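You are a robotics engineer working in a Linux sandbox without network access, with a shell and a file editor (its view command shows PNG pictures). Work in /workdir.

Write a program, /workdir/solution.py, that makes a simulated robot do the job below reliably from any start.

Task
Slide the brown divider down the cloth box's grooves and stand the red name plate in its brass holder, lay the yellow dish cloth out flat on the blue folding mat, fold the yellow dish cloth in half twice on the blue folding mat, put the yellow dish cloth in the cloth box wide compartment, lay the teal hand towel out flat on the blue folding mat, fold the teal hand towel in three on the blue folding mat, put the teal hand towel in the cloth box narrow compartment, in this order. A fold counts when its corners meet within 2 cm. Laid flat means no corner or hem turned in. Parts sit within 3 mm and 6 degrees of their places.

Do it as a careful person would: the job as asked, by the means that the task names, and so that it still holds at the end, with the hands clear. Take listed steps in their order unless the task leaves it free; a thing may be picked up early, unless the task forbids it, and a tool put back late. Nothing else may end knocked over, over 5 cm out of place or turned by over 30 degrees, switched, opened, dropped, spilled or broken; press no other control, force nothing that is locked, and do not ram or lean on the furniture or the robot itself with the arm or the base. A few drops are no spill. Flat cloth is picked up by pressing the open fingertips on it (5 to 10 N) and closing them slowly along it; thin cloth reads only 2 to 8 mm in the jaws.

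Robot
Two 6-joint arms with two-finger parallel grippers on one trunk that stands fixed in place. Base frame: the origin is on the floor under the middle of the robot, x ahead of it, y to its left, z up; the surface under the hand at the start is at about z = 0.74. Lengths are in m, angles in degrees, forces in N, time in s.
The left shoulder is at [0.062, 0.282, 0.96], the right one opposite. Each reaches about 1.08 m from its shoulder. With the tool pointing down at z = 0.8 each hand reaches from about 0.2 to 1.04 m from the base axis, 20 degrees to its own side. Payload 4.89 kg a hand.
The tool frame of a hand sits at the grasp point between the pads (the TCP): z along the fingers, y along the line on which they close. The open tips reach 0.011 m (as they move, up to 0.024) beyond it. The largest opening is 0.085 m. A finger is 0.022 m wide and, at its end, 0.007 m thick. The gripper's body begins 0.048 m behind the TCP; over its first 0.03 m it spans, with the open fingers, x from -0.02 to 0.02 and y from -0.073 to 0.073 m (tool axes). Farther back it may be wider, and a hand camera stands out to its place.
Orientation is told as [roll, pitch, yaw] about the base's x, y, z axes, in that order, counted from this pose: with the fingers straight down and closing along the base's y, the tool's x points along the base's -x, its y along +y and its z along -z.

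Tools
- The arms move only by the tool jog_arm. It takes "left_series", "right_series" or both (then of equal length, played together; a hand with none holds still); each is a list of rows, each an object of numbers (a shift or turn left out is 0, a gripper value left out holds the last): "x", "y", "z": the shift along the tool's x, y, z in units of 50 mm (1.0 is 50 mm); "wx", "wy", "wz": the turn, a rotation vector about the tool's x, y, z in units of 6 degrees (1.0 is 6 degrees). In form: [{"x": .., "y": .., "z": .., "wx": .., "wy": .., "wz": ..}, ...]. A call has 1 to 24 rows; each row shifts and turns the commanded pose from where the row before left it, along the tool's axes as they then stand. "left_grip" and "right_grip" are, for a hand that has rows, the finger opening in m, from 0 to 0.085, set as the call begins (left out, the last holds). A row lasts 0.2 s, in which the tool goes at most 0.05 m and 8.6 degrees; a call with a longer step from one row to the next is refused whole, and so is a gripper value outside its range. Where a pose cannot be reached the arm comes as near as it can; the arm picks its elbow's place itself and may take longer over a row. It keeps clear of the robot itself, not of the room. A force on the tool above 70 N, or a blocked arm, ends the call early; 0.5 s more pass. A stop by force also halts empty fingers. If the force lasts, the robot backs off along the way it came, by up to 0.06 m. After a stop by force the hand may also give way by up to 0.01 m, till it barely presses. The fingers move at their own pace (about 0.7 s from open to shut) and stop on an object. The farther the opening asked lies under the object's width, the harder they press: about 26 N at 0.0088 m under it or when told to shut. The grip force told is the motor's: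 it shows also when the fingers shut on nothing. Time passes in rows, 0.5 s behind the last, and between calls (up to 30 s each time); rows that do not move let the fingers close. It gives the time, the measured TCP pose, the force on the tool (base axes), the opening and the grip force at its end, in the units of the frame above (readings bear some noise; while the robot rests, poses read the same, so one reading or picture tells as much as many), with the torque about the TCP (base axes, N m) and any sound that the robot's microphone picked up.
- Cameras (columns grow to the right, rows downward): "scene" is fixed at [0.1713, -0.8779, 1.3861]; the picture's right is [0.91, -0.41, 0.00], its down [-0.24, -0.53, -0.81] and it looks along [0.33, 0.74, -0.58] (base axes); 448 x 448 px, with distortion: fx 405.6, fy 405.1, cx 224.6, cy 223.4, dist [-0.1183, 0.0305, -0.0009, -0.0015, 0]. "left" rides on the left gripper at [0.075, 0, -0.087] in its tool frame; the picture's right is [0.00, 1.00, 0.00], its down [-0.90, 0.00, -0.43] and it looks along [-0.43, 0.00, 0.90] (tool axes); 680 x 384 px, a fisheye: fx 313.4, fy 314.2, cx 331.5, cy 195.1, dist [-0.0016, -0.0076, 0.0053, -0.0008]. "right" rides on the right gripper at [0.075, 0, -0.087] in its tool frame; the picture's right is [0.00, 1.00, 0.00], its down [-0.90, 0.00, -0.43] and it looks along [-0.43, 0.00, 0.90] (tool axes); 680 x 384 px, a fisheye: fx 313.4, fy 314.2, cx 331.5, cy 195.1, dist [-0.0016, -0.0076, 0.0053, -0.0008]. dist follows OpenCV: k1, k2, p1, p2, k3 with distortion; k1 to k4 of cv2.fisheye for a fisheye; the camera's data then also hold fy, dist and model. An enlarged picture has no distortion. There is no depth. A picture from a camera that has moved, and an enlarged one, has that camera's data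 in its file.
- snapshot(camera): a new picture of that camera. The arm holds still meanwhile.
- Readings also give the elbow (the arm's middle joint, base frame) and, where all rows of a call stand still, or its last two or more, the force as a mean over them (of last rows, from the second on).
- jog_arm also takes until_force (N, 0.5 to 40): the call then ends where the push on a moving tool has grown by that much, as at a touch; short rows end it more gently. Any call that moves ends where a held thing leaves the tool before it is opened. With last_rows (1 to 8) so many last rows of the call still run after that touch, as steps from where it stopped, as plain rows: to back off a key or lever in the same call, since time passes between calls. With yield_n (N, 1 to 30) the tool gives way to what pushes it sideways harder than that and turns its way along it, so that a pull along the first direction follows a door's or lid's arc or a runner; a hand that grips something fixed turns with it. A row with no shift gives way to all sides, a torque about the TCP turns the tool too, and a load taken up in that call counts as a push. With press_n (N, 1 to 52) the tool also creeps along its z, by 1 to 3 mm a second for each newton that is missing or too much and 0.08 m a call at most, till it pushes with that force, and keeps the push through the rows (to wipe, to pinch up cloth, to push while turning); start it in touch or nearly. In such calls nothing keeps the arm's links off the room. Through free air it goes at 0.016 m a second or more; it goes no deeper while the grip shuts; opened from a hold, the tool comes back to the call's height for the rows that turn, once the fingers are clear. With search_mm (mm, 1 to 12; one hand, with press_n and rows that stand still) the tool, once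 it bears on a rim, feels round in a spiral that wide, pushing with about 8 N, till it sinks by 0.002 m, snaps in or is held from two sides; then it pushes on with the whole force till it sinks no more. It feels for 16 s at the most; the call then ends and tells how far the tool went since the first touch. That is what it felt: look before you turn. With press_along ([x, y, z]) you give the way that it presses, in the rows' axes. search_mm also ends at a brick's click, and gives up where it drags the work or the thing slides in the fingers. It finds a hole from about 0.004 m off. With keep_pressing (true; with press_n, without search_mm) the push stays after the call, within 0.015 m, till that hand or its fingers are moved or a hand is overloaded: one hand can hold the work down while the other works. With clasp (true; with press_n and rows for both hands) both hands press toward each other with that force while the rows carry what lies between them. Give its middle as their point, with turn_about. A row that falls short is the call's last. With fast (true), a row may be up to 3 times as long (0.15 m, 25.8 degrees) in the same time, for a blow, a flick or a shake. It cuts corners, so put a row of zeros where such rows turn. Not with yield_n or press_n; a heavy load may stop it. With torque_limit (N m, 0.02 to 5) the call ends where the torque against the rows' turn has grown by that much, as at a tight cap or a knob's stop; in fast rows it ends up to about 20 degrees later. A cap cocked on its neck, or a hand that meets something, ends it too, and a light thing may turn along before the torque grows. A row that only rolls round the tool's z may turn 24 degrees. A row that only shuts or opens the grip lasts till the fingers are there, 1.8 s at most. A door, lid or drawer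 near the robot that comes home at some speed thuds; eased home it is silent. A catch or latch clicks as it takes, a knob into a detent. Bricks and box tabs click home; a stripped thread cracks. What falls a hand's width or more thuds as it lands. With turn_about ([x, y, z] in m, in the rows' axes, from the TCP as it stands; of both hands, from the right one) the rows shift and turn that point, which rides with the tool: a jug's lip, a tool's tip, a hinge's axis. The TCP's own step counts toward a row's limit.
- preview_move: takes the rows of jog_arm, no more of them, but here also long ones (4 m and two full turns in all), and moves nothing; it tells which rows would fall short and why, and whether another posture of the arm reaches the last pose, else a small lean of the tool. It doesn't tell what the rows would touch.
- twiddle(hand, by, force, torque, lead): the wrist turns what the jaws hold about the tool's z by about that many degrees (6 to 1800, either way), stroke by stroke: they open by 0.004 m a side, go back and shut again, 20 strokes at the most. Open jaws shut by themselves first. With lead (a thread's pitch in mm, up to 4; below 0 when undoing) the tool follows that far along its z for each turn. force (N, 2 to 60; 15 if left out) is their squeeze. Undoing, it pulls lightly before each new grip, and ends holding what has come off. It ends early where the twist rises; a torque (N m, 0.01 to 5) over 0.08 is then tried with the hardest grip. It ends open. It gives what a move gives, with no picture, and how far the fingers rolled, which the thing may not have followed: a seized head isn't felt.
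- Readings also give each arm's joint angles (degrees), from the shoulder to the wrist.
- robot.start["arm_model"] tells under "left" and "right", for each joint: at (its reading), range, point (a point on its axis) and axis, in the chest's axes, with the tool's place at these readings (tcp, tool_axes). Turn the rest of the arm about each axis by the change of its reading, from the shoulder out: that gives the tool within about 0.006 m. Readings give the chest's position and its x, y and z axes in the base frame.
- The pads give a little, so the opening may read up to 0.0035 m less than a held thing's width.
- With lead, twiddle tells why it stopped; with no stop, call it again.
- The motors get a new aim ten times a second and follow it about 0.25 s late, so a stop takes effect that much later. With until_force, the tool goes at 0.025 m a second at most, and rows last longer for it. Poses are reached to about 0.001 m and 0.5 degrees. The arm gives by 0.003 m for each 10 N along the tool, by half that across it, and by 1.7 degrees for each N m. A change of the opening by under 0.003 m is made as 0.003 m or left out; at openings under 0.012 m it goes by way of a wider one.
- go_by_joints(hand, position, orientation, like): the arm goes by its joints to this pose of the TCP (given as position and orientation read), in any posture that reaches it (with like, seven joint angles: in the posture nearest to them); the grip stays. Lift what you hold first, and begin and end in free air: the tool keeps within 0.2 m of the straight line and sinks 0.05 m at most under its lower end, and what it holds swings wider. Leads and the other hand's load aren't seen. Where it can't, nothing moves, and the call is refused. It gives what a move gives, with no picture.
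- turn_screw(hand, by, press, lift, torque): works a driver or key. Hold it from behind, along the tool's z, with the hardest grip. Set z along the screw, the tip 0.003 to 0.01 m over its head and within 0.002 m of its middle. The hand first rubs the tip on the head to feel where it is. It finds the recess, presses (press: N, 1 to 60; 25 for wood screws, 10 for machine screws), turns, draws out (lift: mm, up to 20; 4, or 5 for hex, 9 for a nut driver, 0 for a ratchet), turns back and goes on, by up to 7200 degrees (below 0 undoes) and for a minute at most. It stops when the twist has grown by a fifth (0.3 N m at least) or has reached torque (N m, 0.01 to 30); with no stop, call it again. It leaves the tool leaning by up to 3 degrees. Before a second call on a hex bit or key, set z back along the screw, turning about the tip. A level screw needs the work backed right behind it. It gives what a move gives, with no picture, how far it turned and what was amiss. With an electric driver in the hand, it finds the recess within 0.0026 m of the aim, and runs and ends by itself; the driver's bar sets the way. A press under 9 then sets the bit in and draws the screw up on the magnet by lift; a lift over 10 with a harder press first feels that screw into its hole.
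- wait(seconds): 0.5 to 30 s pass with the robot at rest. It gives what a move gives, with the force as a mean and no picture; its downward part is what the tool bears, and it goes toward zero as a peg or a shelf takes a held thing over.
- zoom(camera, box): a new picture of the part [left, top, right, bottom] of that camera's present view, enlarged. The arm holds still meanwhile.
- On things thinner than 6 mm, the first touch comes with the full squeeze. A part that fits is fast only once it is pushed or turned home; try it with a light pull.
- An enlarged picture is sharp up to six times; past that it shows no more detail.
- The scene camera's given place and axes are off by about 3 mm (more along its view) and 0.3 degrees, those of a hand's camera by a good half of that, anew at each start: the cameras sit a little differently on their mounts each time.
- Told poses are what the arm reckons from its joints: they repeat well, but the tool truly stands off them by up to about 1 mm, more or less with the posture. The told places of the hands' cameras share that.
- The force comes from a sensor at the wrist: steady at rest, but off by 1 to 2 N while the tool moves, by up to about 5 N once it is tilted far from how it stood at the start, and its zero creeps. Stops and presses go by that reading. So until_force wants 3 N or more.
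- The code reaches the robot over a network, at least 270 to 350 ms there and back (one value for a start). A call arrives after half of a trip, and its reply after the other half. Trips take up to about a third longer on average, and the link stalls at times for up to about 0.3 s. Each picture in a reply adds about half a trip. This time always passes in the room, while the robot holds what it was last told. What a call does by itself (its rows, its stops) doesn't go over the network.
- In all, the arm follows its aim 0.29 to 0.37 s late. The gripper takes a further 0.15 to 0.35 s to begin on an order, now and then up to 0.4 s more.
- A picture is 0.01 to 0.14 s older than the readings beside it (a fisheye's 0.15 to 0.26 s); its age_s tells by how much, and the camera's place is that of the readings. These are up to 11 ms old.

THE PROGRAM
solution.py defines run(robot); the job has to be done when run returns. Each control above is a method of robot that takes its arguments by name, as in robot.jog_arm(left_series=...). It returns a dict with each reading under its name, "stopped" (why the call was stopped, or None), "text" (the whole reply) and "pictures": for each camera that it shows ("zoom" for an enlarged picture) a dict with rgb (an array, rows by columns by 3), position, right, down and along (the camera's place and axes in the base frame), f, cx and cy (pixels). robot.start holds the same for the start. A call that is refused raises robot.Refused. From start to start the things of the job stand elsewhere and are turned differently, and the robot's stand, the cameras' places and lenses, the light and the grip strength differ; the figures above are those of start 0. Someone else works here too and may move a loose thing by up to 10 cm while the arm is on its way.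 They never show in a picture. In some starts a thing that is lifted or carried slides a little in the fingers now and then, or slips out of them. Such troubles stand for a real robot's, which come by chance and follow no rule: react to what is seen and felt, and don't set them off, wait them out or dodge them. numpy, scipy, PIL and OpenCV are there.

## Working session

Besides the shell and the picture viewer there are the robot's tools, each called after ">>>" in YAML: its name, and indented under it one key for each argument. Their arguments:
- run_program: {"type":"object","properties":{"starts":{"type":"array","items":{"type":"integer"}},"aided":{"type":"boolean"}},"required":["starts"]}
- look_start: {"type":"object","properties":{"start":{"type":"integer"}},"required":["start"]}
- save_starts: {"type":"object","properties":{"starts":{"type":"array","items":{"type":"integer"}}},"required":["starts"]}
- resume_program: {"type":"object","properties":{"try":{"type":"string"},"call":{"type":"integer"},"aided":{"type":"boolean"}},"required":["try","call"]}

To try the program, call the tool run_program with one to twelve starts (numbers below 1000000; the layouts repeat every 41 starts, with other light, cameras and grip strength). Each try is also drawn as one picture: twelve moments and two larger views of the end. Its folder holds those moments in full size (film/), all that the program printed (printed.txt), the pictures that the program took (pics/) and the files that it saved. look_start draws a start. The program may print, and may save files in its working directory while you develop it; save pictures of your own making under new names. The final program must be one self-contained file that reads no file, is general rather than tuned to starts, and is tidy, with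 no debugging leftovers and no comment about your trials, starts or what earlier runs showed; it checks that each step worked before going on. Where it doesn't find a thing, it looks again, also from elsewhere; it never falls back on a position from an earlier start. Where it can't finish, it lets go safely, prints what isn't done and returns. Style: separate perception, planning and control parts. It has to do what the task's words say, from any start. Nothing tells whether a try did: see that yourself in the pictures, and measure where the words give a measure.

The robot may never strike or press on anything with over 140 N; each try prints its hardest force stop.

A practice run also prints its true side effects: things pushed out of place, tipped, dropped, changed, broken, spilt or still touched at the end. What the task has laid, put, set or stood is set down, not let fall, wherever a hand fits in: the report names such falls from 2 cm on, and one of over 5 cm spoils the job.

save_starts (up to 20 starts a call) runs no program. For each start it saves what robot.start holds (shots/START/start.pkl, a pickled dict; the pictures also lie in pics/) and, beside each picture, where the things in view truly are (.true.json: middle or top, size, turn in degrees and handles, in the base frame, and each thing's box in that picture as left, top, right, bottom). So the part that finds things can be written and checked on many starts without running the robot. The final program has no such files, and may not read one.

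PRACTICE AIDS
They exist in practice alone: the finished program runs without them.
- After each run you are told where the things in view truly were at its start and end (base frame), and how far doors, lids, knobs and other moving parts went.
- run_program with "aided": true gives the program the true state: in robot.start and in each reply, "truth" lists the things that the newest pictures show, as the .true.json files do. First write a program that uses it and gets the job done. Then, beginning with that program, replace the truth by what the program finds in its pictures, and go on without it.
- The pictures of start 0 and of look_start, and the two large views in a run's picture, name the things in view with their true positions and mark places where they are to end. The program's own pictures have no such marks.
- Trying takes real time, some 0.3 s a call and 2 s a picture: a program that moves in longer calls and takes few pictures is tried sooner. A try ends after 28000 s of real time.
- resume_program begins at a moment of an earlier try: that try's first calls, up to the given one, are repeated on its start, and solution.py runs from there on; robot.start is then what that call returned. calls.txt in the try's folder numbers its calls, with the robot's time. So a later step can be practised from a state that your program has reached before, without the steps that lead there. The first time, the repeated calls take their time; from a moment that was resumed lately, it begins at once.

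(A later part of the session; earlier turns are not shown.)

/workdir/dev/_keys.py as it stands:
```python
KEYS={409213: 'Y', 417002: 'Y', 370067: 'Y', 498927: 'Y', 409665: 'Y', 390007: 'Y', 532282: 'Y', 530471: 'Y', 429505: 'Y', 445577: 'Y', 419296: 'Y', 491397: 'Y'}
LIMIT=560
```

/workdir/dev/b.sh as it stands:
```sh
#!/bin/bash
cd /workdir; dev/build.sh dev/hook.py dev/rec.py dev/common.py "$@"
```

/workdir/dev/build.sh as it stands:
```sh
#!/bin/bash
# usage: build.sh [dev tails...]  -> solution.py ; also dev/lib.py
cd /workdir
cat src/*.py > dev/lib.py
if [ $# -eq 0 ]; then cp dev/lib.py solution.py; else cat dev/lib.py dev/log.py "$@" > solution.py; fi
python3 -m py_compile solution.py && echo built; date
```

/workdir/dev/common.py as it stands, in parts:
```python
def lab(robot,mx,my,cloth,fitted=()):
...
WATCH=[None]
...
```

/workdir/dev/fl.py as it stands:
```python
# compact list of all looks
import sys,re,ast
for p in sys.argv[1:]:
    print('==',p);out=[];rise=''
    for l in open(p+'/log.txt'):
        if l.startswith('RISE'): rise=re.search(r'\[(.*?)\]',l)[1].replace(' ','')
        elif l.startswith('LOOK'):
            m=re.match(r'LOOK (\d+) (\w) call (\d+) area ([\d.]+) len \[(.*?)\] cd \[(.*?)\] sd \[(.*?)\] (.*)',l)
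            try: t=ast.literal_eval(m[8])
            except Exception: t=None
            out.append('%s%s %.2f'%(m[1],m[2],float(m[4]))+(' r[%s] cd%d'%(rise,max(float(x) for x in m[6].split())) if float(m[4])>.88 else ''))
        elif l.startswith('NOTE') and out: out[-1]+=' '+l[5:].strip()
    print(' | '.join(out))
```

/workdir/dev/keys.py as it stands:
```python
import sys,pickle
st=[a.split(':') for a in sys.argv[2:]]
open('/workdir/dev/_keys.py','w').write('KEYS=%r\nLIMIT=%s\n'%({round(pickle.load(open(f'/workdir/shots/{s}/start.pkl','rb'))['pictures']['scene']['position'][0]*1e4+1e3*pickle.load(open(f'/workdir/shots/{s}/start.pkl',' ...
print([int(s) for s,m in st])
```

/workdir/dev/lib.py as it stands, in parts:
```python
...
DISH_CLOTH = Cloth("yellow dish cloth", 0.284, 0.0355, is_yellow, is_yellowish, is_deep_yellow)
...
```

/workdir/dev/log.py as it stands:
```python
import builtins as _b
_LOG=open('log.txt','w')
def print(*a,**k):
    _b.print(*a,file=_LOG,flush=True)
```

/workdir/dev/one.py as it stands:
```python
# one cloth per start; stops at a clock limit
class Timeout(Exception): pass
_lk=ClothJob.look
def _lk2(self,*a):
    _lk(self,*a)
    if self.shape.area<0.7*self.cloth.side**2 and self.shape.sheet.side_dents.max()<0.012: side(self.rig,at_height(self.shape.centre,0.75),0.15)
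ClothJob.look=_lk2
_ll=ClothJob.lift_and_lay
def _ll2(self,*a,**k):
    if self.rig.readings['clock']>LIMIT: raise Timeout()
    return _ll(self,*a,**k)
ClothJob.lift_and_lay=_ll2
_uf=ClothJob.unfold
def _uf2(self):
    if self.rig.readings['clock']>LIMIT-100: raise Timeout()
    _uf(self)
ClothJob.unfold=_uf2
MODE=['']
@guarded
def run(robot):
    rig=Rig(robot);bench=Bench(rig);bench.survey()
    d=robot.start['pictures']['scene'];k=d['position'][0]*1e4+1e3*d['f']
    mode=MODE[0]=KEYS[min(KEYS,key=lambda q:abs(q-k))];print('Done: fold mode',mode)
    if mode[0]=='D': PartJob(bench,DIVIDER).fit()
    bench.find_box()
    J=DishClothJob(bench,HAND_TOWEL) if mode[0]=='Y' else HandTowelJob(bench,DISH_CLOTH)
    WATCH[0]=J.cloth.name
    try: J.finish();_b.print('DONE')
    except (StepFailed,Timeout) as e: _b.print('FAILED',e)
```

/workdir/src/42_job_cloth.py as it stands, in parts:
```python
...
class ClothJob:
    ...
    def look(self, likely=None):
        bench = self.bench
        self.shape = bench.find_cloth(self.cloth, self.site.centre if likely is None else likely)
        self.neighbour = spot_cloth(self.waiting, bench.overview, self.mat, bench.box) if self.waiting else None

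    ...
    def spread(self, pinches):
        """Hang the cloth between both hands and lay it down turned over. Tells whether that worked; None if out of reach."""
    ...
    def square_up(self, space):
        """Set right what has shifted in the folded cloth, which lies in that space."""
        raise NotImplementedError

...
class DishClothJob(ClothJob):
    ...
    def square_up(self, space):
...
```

```bash
cd /workdir && cat > dev/res1.py <<'EOF'
_run0=run
@guarded
def run(robot):
    if robot.start['clock']<1: return _run0(robot)
    t0=time.time()
    J=lab(robot,0.62,-0.13,DISH_CLOTH);J.tolerance=0.016;WATCH[0]=J.cloth.name
    J.loose_way,J.crease_way=np.array([-1,1.]),np.array([1,0.])
    J.look();spread(J,'before');J.square_up(J.site);spread(J,'after');_b.print(time.strftime('%X',time.gmtime(t0)),time.strftime('%X'))
EOF
python3 dev/keys.py 400 17:Y 3:Y 35:Y 37:Y 39:Y 6:Y 36:Y 22:Y 58:Y 63:Y 48:Y 23:Y; dev/b.sh dev/_keys.py dev/one.py dev/res1.py; sed -n 130,143p runs/076_start3/calls.txt | cut -c1-80
```

```text
[17, 3, 35, 37, 39, 6, 36, 22, 58, 63, 48, 23]
built
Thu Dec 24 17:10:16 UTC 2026
130 285.8 s jog_arm
131 287.8 s jog_arm
132 291.1 s jog_arm
133 292.8 s jog_arm
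134 294.2 s jog_arm
135 298.3 s jog_arm
136 298.7 s snapshot
137 301.2 s jog_arm
138 301.6 s zoom
139 303.3 s jog_arm
140 303.7 s zoom
141 305.4 s jog_arm
142 305.7 s zoom
143 306.8 s zoom
```

>>> run_program:
  starts: [17,3,35,37,39,6,36,22,58,63,48,23]
  aided: true

```text
start 17: the program ran to its end; ended at 471 s after 219 calls; force stops 0; side effects: none; picture: runs/077_start17/film.png
truly, at the start (base frame, m): brown divider middle [0.89, -0.248, 0.768], turned -91.0 degrees; red name plate middle [0.95, -0.248, 0.781], turned -91.0 degrees; yellow dish cloth middle [0.609, 0.177, 0.758], its own corners [[0.587, 0.185, 0.741], [0.597, 0.119, 0.741], [0.644, 0.171, 0.741], [0.604, 0.275, 0.742]], 25% lying open; blue folding mat top [0.67, -0.13, 0.742], turned -90.0 degrees; cloth box wide compartment top [0.737, -0.48, 0.746], turned -90.0 degrees; teal hand towel middle [0.86, 0.166, 0.755], its own corners [[0.894, 0.255, 0.765], [0.931, 0.177, 0.741], [0.938, 0.064, 0.741], [0.764, 0.152, 0.741]], 38% lying open; cloth box narrow compartment top [0.583, -0.48, 0.746], turned -90.0 degrees; cloth box middle [0.685, -0.48, 0.758], turned -90.0 degrees
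truly, at the end (base frame, m): brown divider middle [0.89, -0.248, 0.768], turned -91.0 degrees; red name plate middle [0.95, -0.248, 0.781], turned -91.0 degrees; yellow dish cloth middle [0.803, -0.187, 0.76], its own corners [[0.759, -0.276, 0.745], [0.851, -0.187, 0.772], [0.864, -0.163, 0.741], [0.804, -0.066, 0.755]], 22% lying open; blue folding mat top [0.67, -0.13, 0.742], turned -90.0 degrees; cloth box wide compartment top [0.737, -0.48, 0.746], turned -90.0 degrees; teal hand towel middle [0.86, 0.166, 0.755], its own corners [[0.894, 0.255, 0.765], [0.931, 0.177, 0.741], [0.938, 0.064, 0.741], [0.764, 0.152, 0.741]], 38% lying open; cloth box narrow compartment top [0.583, -0.48, 0.746], turned -90.0 degrees; slotted rest middle [0.92, -0.248, 0.749], turned -91.0 degrees; cloth box middle [0.685, -0.48, 0.758], turned -90.0 degrees
FAILED

start 3: the program ran to its end; ended at 456 s after 217 calls; force stops 0; side effects: none; picture: runs/077_start3/film.png
truly, at the start (base frame, m): brown divider middle [0.828, -0.113, 0.768], turned -93.0 degrees; red name plate middle [0.888, -0.116, 0.781], turned -93.0 degrees; yellow dish cloth middle [0.572, 0.214, 0.756], its own corners [[0.544, 0.204, 0.741], [0.568, 0.14, 0.741], [0.624, 0.221, 0.741], [0.513, 0.308, 0.741]], 29% lying open; blue folding mat top [0.62, -0.13, 0.742], turned -90.0 degrees; cloth box wide compartment top [0.687, -0.48, 0.746], turned -90.0 degrees; teal hand towel middle [0.795, 0.177, 0.755], its own corners [[0.855, 0.257, 0.754], [0.864, 0.179, 0.741], [0.845, 0.062, 0.747], [0.692, 0.166, 0.741]], 36% lying open; cloth box narrow compartment top [0.533, -0.48, 0.746], turned -90.0 degrees; cloth box middle [0.635, -0.48, 0.758], turned -90.0 degrees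; slotted rest middle [0.858, -0.114, 0.749], turned -93.0 degrees
truly, at the end (base frame, m): brown divider middle [0.83, -0.113, 0.768], turned -93.0 degrees; red name plate middle [0.887, -0.116, 0.781], turned -93.0 degrees; yellow dish cloth middle [0.619, -0.135, 0.744], its own corners [[0.759, -0.281, 0.743], [0.765, 0.004, 0.745], [0.48, 0.007, 0.753], [0.484, -0.268, 0.743]], 100% lying open; blue folding mat top [0.62, -0.13, 0.742], turned -90.0 degrees; cloth box wide compartment top [0.687, -0.48, 0.746], turned -90.0 degrees; teal hand towel middle [0.795, 0.177, 0.755], its own corners [[0.855, 0.257, 0.754], [0.864, 0.179, 0.741], [0.845, 0.062, 0.747], [0.692, 0.166, 0.741]], 36% lying open; cloth box narrow compartment top [0.533, -0.48, 0.746], turned -90.0 degrees; slotted rest middle [0.857, -0.114, 0.749], turned -93.0 degrees
truly, parts that move: broom cupboard door turns from 0 (shut) to 108 (open) degrees: 0 at the start, 0 to 0 on the way, 0 at the end
FAILED

start 35: the program ran to its end; ended at 414 s after 202 calls; force stops 0; side effects: none; picture: runs/077_start35/film.png
truly, at the start (base frame, m): brown divider middle [0.793, -0.173, 0.768], turned -108.0 degrees; red name plate middle [0.85, -0.191, 0.781], turned -108.0 degrees; yellow dish cloth middle [0.455, 0.345, 0.758], its own corners [[0.431, 0.34, 0.742], [0.461, 0.269, 0.746], [0.531, 0.342, 0.741], [0.387, 0.414, 0.742]], 26% lying open; blue folding mat top [0.52, -0.03, 0.742], turned -90.0 degrees; cloth box wide compartment top [0.588, -0.38, 0.746], turned -90.0 degrees; teal hand towel middle [0.675, 0.277, 0.752], its own corners [[0.659, 0.411, 0.741], [0.749, 0.295, 0.741], [0.752, 0.161, 0.745], [0.595, 0.272, 0.741]], 42% lying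 open; cloth box narrow compartment top [0.434, -0.38, 0.746], turned -90.0 degrees; cloth box middle [0.535, -0.38, 0.758], turned -90.0 degrees; slotted rest middle [0.822, -0.182, 0.749], turned -108.0 degrees
truly, at the end (base frame, m): brown divider middle [0.793, -0.173, 0.768], turned -108.0 degrees; red name plate middle [0.85, -0.191, 0.781], turned -108.0 degrees; yellow dish cloth middle [0.598, -0.046, 0.751], its own corners [[0.518, -0.069, 0.761], [0.64, 0.116, 0.761], [0.465, -0.017, 0.743], [0.642, -0.177, 0.743]], 46% lying open; blue folding mat top [0.52, -0.03, 0.742], turned -90.0 degrees; cloth box wide compartment top [0.588, -0.38, 0.746], turned -90.0 degrees; teal hand towel middle [0.675, 0.277, 0.752], its own corners [[0.659, 0.411, 0.741], [0.749, 0.295, 0.741], [0.752, 0.161, 0.745], [0.595, 0.272, 0.741]], 42% lying open; cloth box narrow compartment top [0.434, -0.38, 0.746], turned -90.0 degrees; slotted rest middle [0.822, -0.182, 0.749], turned -108.0 degrees; cloth box middle [0.535, -0.38, 0.758], turned -90.0 degrees
truly, parts that move: broom cupboard door turns from 0 (shut) to 108 (open) degrees: 0 at the start, 0 to 0 on the way, 0 at the end
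FAILED

start 37: the program ran to its end; ended at 418 s after 213 calls; force stops 0; side effects: none; picture: runs/077_start37/film.png
truly, at the start (base frame, m): brown divider middle [0.829, -0.148, 0.768], turned -112.0 degrees; red name plate middle [0.885, -0.171, 0.781], turned -112.0 degrees; yellow dish cloth middle [0.519, 0.191, 0.758], its own corners [[0.501, 0.224, 0.741], [0.504, 0.132, 0.741], [0.566, 0.193, 0.741], [0.52, 0.311, 0.747]], 28% lying open; blue folding mat top [0.57, -0.08, 0.742], turned -90.0 degrees; cloth box wide compartment top [0.638, -0.43, 0.746], turned -90.0 degrees; teal hand towel middle [0.728, 0.248, 0.752], its own corners [[0.7, 0.384, 0.741], [0.804, 0.283, 0.741], [0.828, 0.169, 0.748], [0.626, 0.161, 0.743]], 49% lying open; cloth box narrow compartment top [0.484, -0.43, 0.746], turned -90.0 degrees; cloth box middle [0.585, -0.43, 0.758], turned -90.0 degrees; slotted rest middle [0.857, -0.16, 0.749], turned -112.0 degrees
truly, at the end (base frame, m): brown divider middle [0.829, -0.148, 0.768], turned -112.0 degrees; red name plate middle [0.885, -0.171, 0.781], turned -112.0 degrees; yellow dish cloth middle [0.636, -0.449, 0.75], its own corners [[0.702, -0.382, 0.747], [0.7, -0.376, 0.754], [0.7, -0.378, 0.752], [0.705, -0.38, 0.75]], 26% lying open; blue folding mat top [0.57, -0.08, 0.742], turned -90.0 degrees; cloth box wide compartment top [0.638, -0.43, 0.746], turned -90.0 degrees; teal hand towel middle [0.728, 0.248, 0.752], its own corners [[0.7, 0.384, 0.741], [0.804, 0.283, 0.741], [0.828, 0.169, 0.748], [0.626, 0.161, 0.743]], 49% lying open; cloth box narrow compartment top [0.484, -0.43, 0.746], turned -90.0 degrees; cloth box middle [0.585, -0.43, 0.758], turned -90.0 degrees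; slotted rest middle [0.857, -0.16, 0.749], turned -112.0 degrees
truly, parts that move: number thirty-four staff locker door turns from 0 (shut) to 92 (open) degrees: 0 at the start, 0 to 0 on the way, 0 at the end
DONE

start 39: the program ran to its end; ended at 344 s after 176 calls; force stops 0; side effects: none; picture: runs/077_start39/film.png
truly, at the start (base frame, m): brown divider middle [0.75, -0.135, 0.768], turned -82.0 degrees; red name plate middle [0.81, -0.127, 0.781], turned -82.0 degrees; yellow dish cloth middle [0.45, 0.318, 0.759], its own corners [[0.428, 0.309, 0.741], [0.441, 0.247, 0.748], [0.521, 0.299, 0.741], [0.418, 0.417, 0.741]], 26% lying open; blue folding mat top [0.52, 0.02, 0.742], turned -90.0 degrees; cloth box wide compartment top [0.587, -0.33, 0.746], turned -90.0 degrees; teal hand towel middle [0.689, 0.327, 0.754], its own corners [[0.752, 0.4, 0.762], [0.758, 0.313, 0.741], [0.727, 0.2, 0.745], [0.569, 0.311, 0.745]], 41% lying open; cloth box narrow compartment top [0.433, -0.33, 0.746], turned -90.0 degrees; cloth box middle [0.535, -0.33, 0.758], turned -90.0 degrees; slotted rest middle [0.78, -0.131, 0.749], turned -82.0 degrees
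truly, at the end (base frame, m): brown divider middle [0.75, -0.135, 0.768], turned -82.0 degrees; red name plate middle [0.81, -0.127, 0.781], turned -82.0 degrees; yellow dish cloth middle [0.586, -0.347, 0.75], its own corners [[0.654, -0.277, 0.76], [0.653, -0.276, 0.758], [0.646, -0.276, 0.749], [0.647, -0.276, 0.747]], 26% lying open; blue folding mat top [0.52, 0.02, 0.742], turned -90.0 degrees; cloth box wide compartment top [0.588, -0.33, 0.746], turned -90.0 degrees; teal hand towel middle [0.689, 0.327, 0.754], its own corners [[0.752, 0.4, 0.762], [0.758, 0.313, 0.741], [0.727, 0.2, 0.745], [0.569, 0.311, 0.745]], 41% lying open; cloth box narrow compartment top [0.434, -0.33, 0.746], turned -90.0 degrees; cloth box middle [0.535, -0.33, 0.758], turned -90.0 degrees; slotted rest middle [0.78, -0.131, 0.749], turned -82.0 degrees
truly, parts that move: number thirty-four staff locker door turns from 0 (shut) to 92 (open) degrees: 0 at the start, 0 to 0 on the way, 0 at the end
DONE

start 6: the program ran to its end; ended at 524 s after 256 calls; force stops 0; side effects: none; picture: runs/077_start6/film.png
truly, at the start (base frame, m): brown divider middle [0.74, 0.042, 0.768], turned -84.0 degrees; red name plate middle [0.799, 0.048, 0.781], turned -84.0 degrees; yellow dish cloth middle [0.456, 0.366, 0.758], its own corners [[0.431, 0.367, 0.741], [0.398, 0.309, 0.744], [0.526, 0.342, 0.741], [0.437, 0.468, 0.741]], 28% lying open; blue folding mat top [0.52, 0.02, 0.742], turned -90.0 degrees; cloth box wide compartment top [0.587, -0.33, 0.746], turned -90.0 degrees; teal hand towel middle [0.69, 0.371, 0.754], its own corners [[0.748, 0.451, 0.75], [0.767, 0.38, 0.741], [0.745, 0.255, 0.751], [0.575, 0.345, 0.741]], 39% lying open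; cloth box narrow compartment top [0.433, -0.33, 0.746], turned -90.0 degrees; cloth box middle [0.535, -0.33, 0.758], turned -90.0 degrees; slotted rest middle [0.77, 0.045, 0.749], turned -84.0 degrees
truly, at the end (base frame, m): brown divider middle [0.74, 0.042, 0.768], turned -84.0 degrees; red name plate middle [0.799, 0.048, 0.781], turned -84.0 degrees; yellow dish cloth middle [0.479, 0.041, 0.745], its own corners [[0.374, -0.125, 0.743], [0.651, -0.058, 0.746], [0.577, 0.21, 0.743], [0.323, 0.129, 0.74]], 93% lying open; blue folding mat top [0.52, 0.02, 0.742], turned -90.0 degrees; cloth box wide compartment top [0.587, -0.33, 0.746], turned -90.0 degrees; teal hand towel middle [0.69, 0.371, 0.754], its own corners [[0.748, 0.451, 0.75], [0.767, 0.38, 0.741], [0.745, 0.255, 0.751], [0.575, 0.345, 0.741]], 39% lying open; cloth box narrow compartment top [0.433, -0.33, 0.746], turned -90.0 degrees; cloth box middle [0.535, -0.33, 0.758], turned -90.0 degrees
truly, parts that move: broom cupboard door turns from 0 (shut) to 108 (open) degrees: 0 at the start, 0 to 0 on the way, 0 at the end
FAILED

start 36: the program ran to its end; ended at 564 s after 286 calls; force stops 0; side effects: none; picture: runs/077_start36/film.png
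truly, at the start (base frame, m): brown divider middle [0.887, -0.209, 0.768], turned -102.0 degrees; red name plate middle [0.946, -0.222, 0.781], turned -102.0 degrees; yellow dish cloth middle [0.592, 0.241, 0.759], its own corners [[0.567, 0.231, 0.741], [0.58, 0.168, 0.741], [0.662, 0.22, 0.741], [0.569, 0.342, 0.741]], 26% lying open; blue folding mat top [0.62, -0.13, 0.742], turned -90.0 degrees; cloth box wide compartment top [0.688, -0.48, 0.746], turned -90.0 degrees; teal hand towel middle [0.8, 0.16, 0.754], its own corners [[0.846, 0.248, 0.758], [0.877, 0.18, 0.741], [0.874, 0.055, 0.745], [0.678, 0.122, 0.742]], 42% lying open; cloth box narrow compartment top [0.534, -0.48, 0.746], turned -90.0 degrees; cloth box middle [0.635, -0.48, 0.758], turned -90.0 degrees
truly, at the end (base frame, m): brown divider middle [0.887, -0.209, 0.768], turned -102.0 degrees; red name plate middle [0.946, -0.222, 0.781], turned -102.0 degrees; yellow dish cloth middle [0.693, -0.057, 0.749], its own corners [[0.756, -0.001, 0.764], [0.753, 0.003, 0.743], [0.761, 0.003, 0.745], [0.764, 0.016, 0.76]], 25% lying open; blue folding mat top [0.62, -0.13, 0.742], turned -90.0 degrees; cloth box wide compartment top [0.688, -0.48, 0.746], turned -90.0 degrees; teal hand towel middle [0.8, 0.16, 0.754], its own corners [[0.846, 0.248, 0.758], [0.877, 0.18, 0.741], [0.874, 0.055, 0.745], [0.678, 0.122, 0.742]], 42% lying open; cloth box narrow compartment top [0.534, -0.48, 0.746], turned -90.0 degrees; slotted rest middle [0.917, -0.216, 0.749], turned -102.0 degrees
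truly, parts that move: broom cupboard door turns from 0 (shut) to 108 (open) degrees: 0 at the start, 0 to 0 on the way, 0 at the end
FAILED

start 22: the program ran to its end; ended at 410 s after 205 calls; force stops 0; side effects: none; picture: runs/077_start22/film.png
truly, at the start (base frame, m): brown divider middle [0.738, -0.037, 0.768], turned -93.0 degrees; red name plate middle [0.798, -0.039, 0.781], turned -93.0 degrees; yellow dish cloth middle [0.486, 0.346, 0.758], its own corners [[0.46, 0.336, 0.741], [0.485, 0.278, 0.744], [0.562, 0.336, 0.741], [0.442, 0.438, 0.745]], 27% lying open; blue folding mat top [0.52, -0.03, 0.742], turned -90.0 degrees; cloth box wide compartment top [0.587, -0.38, 0.746], turned -90.0 degrees; teal hand towel middle [0.693, 0.253, 0.752], its own corners [[0.65, 0.385, 0.741], [0.769, 0.288, 0.741], [0.795, 0.16, 0.747], [0.593, 0.2, 0.741]], 48% lying open; cloth box narrow compartment top [0.433, -0.38, 0.746], turned -90.0 degrees; cloth box middle [0.535, -0.38, 0.758], turned -90.0 degrees
truly, at the end (base frame, m): brown divider middle [0.738, -0.037, 0.768], turned -93.0 degrees; red name plate middle [0.798, -0.039, 0.781], turned -93.0 degrees; yellow dish cloth middle [0.617, 0.001, 0.749], its own corners [[0.66, -0.197, 0.762], [0.483, 0.025, 0.75], [0.658, 0.181, 0.749], [0.52, -0.022, 0.743]], 45% lying open; blue folding mat top [0.52, -0.03, 0.742], turned -90.0 degrees; cloth box wide compartment top [0.587, -0.38, 0.746], turned -90.0 degrees; teal hand towel middle [0.7, 0.251, 0.75], its own corners [[0.65, 0.385, 0.741], [0.769, 0.288, 0.741], [0.796, 0.161, 0.746], [0.635, 0.161, 0.743]], 45% lying open; cloth box narrow compartment top [0.433, -0.38, 0.746], turned -90.0 degrees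; slotted rest middle [0.768, -0.038, 0.749], turned -93.0 degrees; cloth box middle [0.535, -0.38, 0.758], turned -90.0 degrees
truly, parts that move: broom cupboard door turns from 0 (shut) to 108 (open) degrees: 0 at the start, 0 to 0 on the way, 0 at the end
FAILED

start 58: the program ran to its end; ended at 315 s after 165 calls; force stops 0; side effects: none; picture: runs/077_start58/film.png
truly, at the start (base frame, m): brown divider middle [0.89, -0.248, 0.768], turned -91.0 degrees; red name plate middle [0.95, -0.248, 0.781], turned -91.0 degrees; yellow dish cloth middle [0.609, 0.177, 0.758], its own corners [[0.587, 0.185, 0.741], [0.597, 0.119, 0.741], [0.644, 0.171, 0.741], [0.604, 0.275, 0.742]], 25% lying open; blue folding mat top [0.67, -0.13, 0.742], turned -90.0 degrees; cloth box wide compartment top [0.737, -0.48, 0.746], turned -90.0 degrees; teal hand towel middle [0.86, 0.166, 0.755], its own corners [[0.894, 0.255, 0.765], [0.931, 0.177, 0.741], [0.938, 0.064, 0.741], [0.764, 0.152, 0.741]], 38% lying open; cloth box narrow compartment top [0.583, -0.48, 0.746], turned -90.0 degrees; cloth box middle [0.685, -0.48, 0.758], turned -90.0 degrees; slotted rest middle [0.92, -0.248, 0.749], turned -91.0 degrees
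truly, at the end (base frame, m): brown divider middle [0.89, -0.248, 0.768], turned -91.0 degrees; red name plate middle [0.95, -0.248, 0.781], turned -91.0 degrees; yellow dish cloth middle [0.739, -0.497, 0.75], its own corners [[0.803, -0.425, 0.748], [0.804, -0.423, 0.752], [0.805, -0.429, 0.763], [0.801, -0.427, 0.747]], 26% lying open; blue folding mat top [0.67, -0.13, 0.742], turned -90.0 degrees; cloth box wide compartment top [0.737, -0.48, 0.746], turned -90.0 degrees; teal hand towel middle [0.86, 0.166, 0.755], its own corners [[0.894, 0.255, 0.765], [0.931, 0.177, 0.741], [0.938, 0.064, 0.741], [0.764, 0.152, 0.741]], 38% lying open; cloth box narrow compartment top [0.583, -0.48, 0.746], turned -90.0 degrees; cloth box middle [0.685, -0.48, 0.758], turned -90.0 degrees; slotted rest middle [0.92, -0.248, 0.749], turned -91.0 degrees
truly, parts that move: number thirty-four staff locker door turns from 0 (shut) to 92 (open) degrees: 0 at the start, 0 to 0 on the way, 0 at the end
DONE

start 63: the program ran to its end; ended at 317 s after 165 calls; force stops 0; side effects: none; picture: runs/077_start63/film.png
truly, at the start (base frame, m): brown divider middle [0.738, -0.037, 0.768], turned -93.0 degrees; red name plate middle [0.798, -0.039, 0.781], turned -93.0 degrees; yellow dish cloth middle [0.486, 0.346, 0.758], its own corners [[0.46, 0.336, 0.741], [0.485, 0.278, 0.744], [0.562, 0.336, 0.741], [0.442, 0.438, 0.745]], 27% lying open; blue folding mat top [0.52, -0.03, 0.742], turned -90.0 degrees; cloth box wide compartment top [0.587, -0.38, 0.746], turned -90.0 degrees; teal hand towel middle [0.693, 0.253, 0.752], its own corners [[0.65, 0.385, 0.741], [0.769, 0.288, 0.741], [0.795, 0.16, 0.747], [0.593, 0.2, 0.741]], 48%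 lying open; cloth box narrow compartment top [0.433, -0.38, 0.746], turned -90.0 degrees; slotted rest middle [0.768, -0.038, 0.749], turned -93.0 degrees; cloth box middle [0.535, -0.38, 0.758], turned -90.0 degrees
truly, at the end (base frame, m): brown divider middle [0.738, -0.037, 0.768], turned -93.0 degrees; red name plate middle [0.798, -0.039, 0.781], turned -93.0 degrees; yellow dish cloth middle [0.588, -0.399, 0.75], its own corners [[0.651, -0.329, 0.748], [0.654, -0.325, 0.751], [0.655, -0.331, 0.763], [0.648, -0.329, 0.747]], 26% lying open; blue folding mat top [0.52, -0.03, 0.742], turned -90.0 degrees; cloth box wide compartment top [0.588, -0.38, 0.746], turned -90.0 degrees; teal hand towel middle [0.693, 0.253, 0.752], its own corners [[0.65, 0.385, 0.741], [0.769, 0.288, 0.741], [0.795, 0.16, 0.747], [0.593, 0.2, 0.741]], 48% lying open; cloth box narrow compartment top [0.434, -0.38, 0.746], turned -90.0 degrees; cloth box middle [0.535, -0.38, 0.758], turned -90.0 degrees; slotted rest middle [0.768, -0.038, 0.749], turned -93.0 degrees
truly, parts that move: broom cupboard door turns from 0 (shut) to 108 (open) degrees: 0 at the start, 0 to 0 on the way, 0 at the end; number thirty-four staff locker door turns from 0 (shut) to 92 (open) degrees: 0 at the start, 0 to 0 on the way, 0 at the end
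DONE

start 48: the program ran to its end; ended at 617 s after 311 calls; force stops 0; side effects: none; picture: runs/077_start48/film.png
truly, at the start (base frame, m): brown divider middle [0.764, -0.137, 0.768], turned -82.0 degrees; red name plate middle [0.823, -0.129, 0.781], turned -82.0 degrees; yellow dish cloth middle [0.465, 0.197, 0.76], its own corners [[0.442, 0.217, 0.741], [0.45, 0.134, 0.741], [0.519, 0.186, 0.741], [0.449, 0.303, 0.741]], 25% lying open; blue folding mat top [0.52, -0.08, 0.742], turned -90.0 degrees; cloth box wide compartment top [0.587, -0.43, 0.746], turned -90.0 degrees; teal hand towel middle [0.685, 0.207, 0.754], its own corners [[0.764, 0.254, 0.779], [0.758, 0.172, 0.741], [0.714, 0.081, 0.743], [0.553, 0.208, 0.741]], 45% lying open; cloth box narrow compartment top [0.433, -0.43, 0.746], turned -90.0 degrees; cloth box middle [0.535, -0.43, 0.758], turned -90.0 degrees; slotted rest middle [0.794, -0.133, 0.749], turned -82.0 degrees
truly, at the end (base frame, m): brown divider middle [0.764, -0.137, 0.768], turned -82.0 degrees; red name plate middle [0.823, -0.129, 0.781], turned -82.0 degrees; yellow dish cloth middle [0.591, -0.447, 0.75], its own corners [[0.658, -0.381, 0.747], [0.657, -0.378, 0.75], [0.66, -0.378, 0.756], [0.656, -0.378, 0.76]], 27% lying open; blue folding mat top [0.52, -0.08, 0.742], turned -90.0 degrees; cloth box wide compartment top [0.588, -0.43, 0.746], turned -90.0 degrees; teal hand towel middle [0.685, 0.207, 0.754], its own corners [[0.764, 0.254, 0.779], [0.758, 0.172, 0.741], [0.714, 0.081, 0.743], [0.553, 0.208, 0.741]], 45% lying open; cloth box narrow compartment top [0.434, -0.43, 0.746], turned -90.0 degrees; cloth box middle [0.535, -0.43, 0.758], turned -90.0 degrees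; slotted rest middle [0.794, -0.133, 0.749], turned -82.0 degrees
truly, parts that move: number thirty-four staff locker door turns from 0 (shut) to 92 (open) degrees: 0 at the start, 0 to 0 on the way, 0 at the end
DONE

start 23: the program ran to its end; ended at 578 s after 283 calls; force stops 0; side effects: none; picture: runs/077_start23/film.png
truly, at the start (base frame, m): brown divider middle [0.85, -0.161, 0.768], turned -82.0 degrees; red name plate middle [0.91, -0.153, 0.781], turned -82.0 degrees; yellow dish cloth middle [0.539, 0.176, 0.76], its own corners [[0.512, 0.187, 0.741], [0.521, 0.106, 0.741], [0.595, 0.177, 0.742], [0.498, 0.27, 0.741]], 25% lying open; blue folding mat top [0.62, -0.13, 0.742], turned -90.0 degrees; cloth box wide compartment top [0.687, -0.48, 0.746], turned -90.0 degrees; teal hand towel middle [0.738, 0.227, 0.753], its own corners [[0.802, 0.298, 0.767], [0.808, 0.206, 0.741], [0.782, 0.111, 0.741], [0.615, 0.209, 0.743]], 41% lying open; cloth box narrow compartment top [0.533, -0.48, 0.746], turned -90.0 degrees; cloth box middle [0.635, -0.48, 0.758], turned -90.0 degrees; slotted rest middle [0.88, -0.157, 0.749], turned -82.0 degrees
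truly, at the end (base frame, m): brown divider middle [0.85, -0.161, 0.768], turned -82.0 degrees; red name plate middle [0.91, -0.153, 0.781], turned -82.0 degrees; yellow dish cloth middle [0.678, 0.17, 0.748], its own corners [[0.602, 0.019, 0.743], [0.683, 0.029, 0.743], [0.743, 0.299, 0.741], [0.7, 0.23, 0.748]], 41% lying open; blue folding mat top [0.62, -0.13, 0.742], turned -90.0 degrees; cloth box wide compartment top [0.687, -0.48, 0.746], turned -90.0 degrees; teal hand towel middle [0.747, 0.32, 0.76], its own corners [[0.738, 0.302, 0.741], [0.79, 0.296, 0.741], [0.785, 0.263, 0.741], [0.726, 0.27, 0.762]], 22% lying open; cloth box narrow compartment top [0.533, -0.48, 0.746], turned -90.0 degrees; cloth box middle [0.635, -0.48, 0.758], turned -90.0 degrees; slotted rest middle [0.88, -0.157, 0.749], turned -82.0 degrees
truly, parts that move: broom cupboard door turns from 0 (shut) to 108 (open) degrees: 0 at the start, 0 to 0 on the way, -0 at the end
FAILED
```

>>> resume_program:
  try: "076_start3"
  call: 136
  aided: true

```text
start 3: the program ran to its end; ended at 379 s after 44 calls; force stops 0; side effects: none; picture: runs/078_start3/film.png
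truly, at the start (base frame, m): brown divider middle [0.828, -0.113, 0.768], turned -93.0 degrees; red name plate middle [0.888, -0.116, 0.781], turned -93.0 degrees; yellow dish cloth middle [0.572, 0.214, 0.756], its own corners [[0.544, 0.204, 0.741], [0.568, 0.14, 0.741], [0.624, 0.221, 0.741], [0.513, 0.308, 0.741]], 29% lying open; blue folding mat top [0.62, -0.13, 0.742], turned -90.0 degrees; cloth box wide compartment top [0.687, -0.48, 0.746], turned -90.0 degrees; teal hand towel middle [0.795, 0.177, 0.755], its own corners [[0.855, 0.257, 0.754], [0.864, 0.179, 0.741], [0.845, 0.062, 0.747], [0.692, 0.166, 0.741]], 36% lying open; cloth box narrow compartment top [0.533, -0.48, 0.746], turned -90.0 degrees; cloth box middle [0.635, -0.48, 0.758], turned -90.0 degrees; slotted rest middle [0.858, -0.114, 0.749], turned -93.0 degrees
truly, at the end (base frame, m): brown divider middle [0.828, -0.113, 0.768], turned -93.0 degrees; red name plate middle [0.888, -0.116, 0.781], turned -93.0 degrees; yellow dish cloth middle [0.531, -0.06, 0.747], its own corners [[0.467, 0.004, 0.744], [0.474, 0.005, 0.747], [0.461, 0.01, 0.757], [0.47, 0.003, 0.743]], 26% lying open; blue folding mat top [0.62, -0.13, 0.742], turned -90.0 degrees; cloth box wide compartment top [0.687, -0.48, 0.746], turned -90.0 degrees; teal hand towel middle [0.795, 0.177, 0.755], its own corners [[0.855, 0.257, 0.754], [0.864, 0.179, 0.741], [0.845, 0.062, 0.747], [0.692, 0.166, 0.741]], 36% lying open; cloth box narrow compartment top [0.533, -0.48, 0.746], turned -90.0 degrees; slotted rest middle [0.858, -0.114, 0.749], turned -93.0 degrees
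truly, parts that move: broom cupboard door turns from 0 (shut) to 108 (open) degrees: 0 at the start, 0 to 0 on the way, 0 at the end
before [[-1, 3, -8], [-1, -4, -2], [6, 1, 20], [-3, 1, -10]] max 31 len [141, 142, 135, 142]
after [[-1, -2, -4], [6, 0, -1], [-7, 4, 9], [2, -2, -5]] max 18 len [148, 141, 126, 143]
18:00:23 18:03:21
```

```bash
cd /workdir; dev/build.sh; ls runs | tail -5; python3 dev/fl.py runs/077* 2>&1 | head -250
```

```text
built
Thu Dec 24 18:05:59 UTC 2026
077_start48
077_start58
077_start6
077_start63
078_start3
== runs/077_start17
0y 0.23 l2.9/r3.9 l1.6/r2.3 | 1y 0.78 l4.4/r3.6 l1.6/r1.6 | 2y 1.01 r[2,3,3,4] cd4 FLIP l3.6/r3.1 l1.6/r3.1 | 3y 0.48 FLIP r8.8 r2.9 | 4y 0.24 UNFOLD r3.1 r2.3 | 5y 0.38 l3.1/r3.9 l2.3/r1.6 | 6y 0.35 l2.9/r6.5 l3.6/r6.8 | 7y 0.19
== runs/077_start22
0y 0.24 l2.4/r3.2 l1.6/r3.2 | 1y 0.77 l2.4/r2.4 l1.6/r1.6 | 2y 1.01 r[6,0,3,3] cd3 FLIP l2.4/r2.8 l1.6/r1.6 | 3y 0.52 FLIP l6.0 l3.6 | 4y 0.26 UNFOLD r0.0 !PINCH | 5y 0.28 l2.4 l2.0 | 6y 0.28 l4.0/r4.0 l2.4/r2.0 | 7y 0.43
== runs/077_start23
0y 0.23 | 1y 0.23 l3.2/r3.5 l0.0/r4.8 | 2y 0.27 | 3t 0.39 CLEAR r4.8 | 4y 0.28 | 5y 0.28 | 6t 0.23 CLEAR r4.5 | 7y 0.17 | 8y 0.18 | 9t 0.18 | 10t 0.18 CLEAR r7.7 | 11y 0.21 r5.1 r3.8 | 12y 0.33 | 13t 0.49 CLEAR r3.5 | 14y 0.41 | 15t 0.25 CLEAR r5.8 | 16y 0.46 | 17t 0.16 | 18t 0.17 CLEAR r6.7 | 19y 0.38
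== runs/077_start3
0y 0.26 l2.5 l1.7 | 1y 0.62 l0.0/r2.8 l3.9 l7.6/r1.7 | 2y 0.97 r[3,7,10,0] cd12 s r1.7 | 3y 0.98 r[3,7,14,2] cd16 s l2.0 | 4y 0.91 r[2,5,16,0] cd13 s l0.0 | 5y 0.91 r[2,4,15,-1] cd14 l2.5/r2.5 l1.7/r2.8 | 6y 0.98 r[3,14,6,4] cd10 s r0.8 | 7y 0.99 r[5,14,7,4] cd12 l2.8/r4.8 l1.7/r1.7 | 8y 1.00 r[6,4,2,6] cd9 s r1.7 | 9y 1.01 r[7,3,0,6] cd13
== runs/077_start35
0y 0.22 l6.5/r3.1 l2.0/r4.4 | 1y 0.74 l3.7/r2.7 l1.7/r1.7 | 2y 1.00 r[4,4,4,1] cd5 FLIP l2.7/r4.8 l1.7/r6.5 | 3y 0.50 FLIP l6.1 l2.4 | 4y 0.24 TOP s l3.1 | 5y 0.24 UNFOLD r3.7 r1.7 | 6y 0.44 l3.7/r6.8 l0.0/r2.7 | 7y 0.44
== runs/077_start36
0y 0.23 !PINCH | 1y 0.23 l7.6 l2.0 | 2y 0.26 r4.0 r1.2 | 3y 0.35 l2.8/r2.4 l2.4/r2.4 | 4y 0.82 l2.8/r3.6 l0.0/r3.2 | 5y 0.94 r[13,0,5,2] cd9 FIX FIX | 6y 0.94 r[6,6,6,-1] cd7 FIX FIX | 7y 0.95 r[3,10,4,0] cd12 | 8y 0.94 r[2,8,4,-1] cd12 l2.4/r2.8 l1.6/r1.6 | 9y 1.00 r[4,0,6,3] cd5 FLIP l8.0/r3.6 l2.4/r2.4 | 10y 0.46 FLIP r6.4 r2.0 | 11y 0.24 TOP s r2.8 | 12y 0.24
== runs/077_start37
0y 0.25 l8.0/r6.4 l1.6/r4.0 | 1y 0.26 l8.4/r2.8 l2.8/r2.0 | 2y 0.78 l2.4/r3.2 l1.6/r1.6 | 3y 1.01 r[11,2,3,3] cd13 s r1.6 | 4y 1.00 r[7,3,5,5] cd5 FLIP l10.0/r2.8 l1.6/r1.6 | 5y 0.51 FLIP l4.8 l2.4 | 6y 0.24 STOW r6.0 | 7y 0.24
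== runs/077_start39
0y 0.23 | 1y 0.23 l2.4/r6.5 l2.7/r3.6 | 2y 0.71 l4.4/r2.4 l1.5/r1.5 | 3y 1.02 r[0,5,5,7] cd5 FLIP l2.4/r2.4 l1.5/r1.5 | 4y 0.50 FLIP l6.5 l2.4 | 5y 0.25 STOW r6.0 | 6y 0.24
== runs/077_start48
0y 0.23 l1.9 l1.5 | 1y 0.67 l4.6/r1.9 l6.8/r0.0 | 2y 0.95 r[1,6,0,7] cd8 FIX | 3y 0.99 r[2,5,-1,7] cd5 FLIP l4.2/r3.4 l1.5/r1.5 | 4y 0.49 FLIP l6.5 l2.3 | 5y 0.23 UNFOLD r3.0 r1.9 | 6y 0.54 l3.0/r3.0 l6.5/r1.9 | 7y 0.86 l2.7/r2.3 l1.9/r1.9 | 8y 1.02 r[1,3,5,2] cd3 FLIP l4.6/r3.4 l1.5/r1.9 | 9y 0.51 FLIP l6.1 l2.3 | 10y 0.25 STOW r6.8 | 11y 0.24
== runs/077_start58
0y 0.23 l4.4/r3.1 l1.6/r2.1 | 1y 0.74 l2.3/r2.3 l1.6/r1.6 | 2y 1.00 r[5,1,0,4] cd3 FLIP l4.4/r2.3 l1.6/r1.6 | 3y 0.50 FLIP l6.8 l2.3 | 4y 0.24 STOW r4.7 | 5y 0.24
== runs/077_start6
0y 0.26 l2.9 l1.6 | 1y 0.48 l3.2/r8.1 | 2y 0.13 l3.6/r10.8 l2.3/r8.8 | 3y 0.29 r2.9 r1.6 | 4y 0.33 l4.0/r2.3 l2.9/r2.0 | 5y 0.47 l3.2/r2.3 l2.3/r4.4 | 6y 0.81 l2.9/r2.9 l6.8/r1.6 | 7y 0.94 r[4,4,2,14] cd14 s r1.6 | 8y 0.95 r[4,0,0,13] cd9 FIX FIX | 9y 0.94 r[3,0,0,11] cd4 FIX | 10y 0.93 r[2,0,0,10] cd7
== runs/077_start63
0y 0.24 l2.8/r4.8 l1.6/r2.0 | 1y 0.80 l2.8/r2.4 l1.6/r1.6 | 2y 1.01 r[6,1,0,5] cd3 FLIP l2.4/r3.2 l1.6/r1.6 | 3y 0.52 FLIP l6.4 l2.4 | 4y 0.25 STOW r6.4 | 5y 0.24
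```

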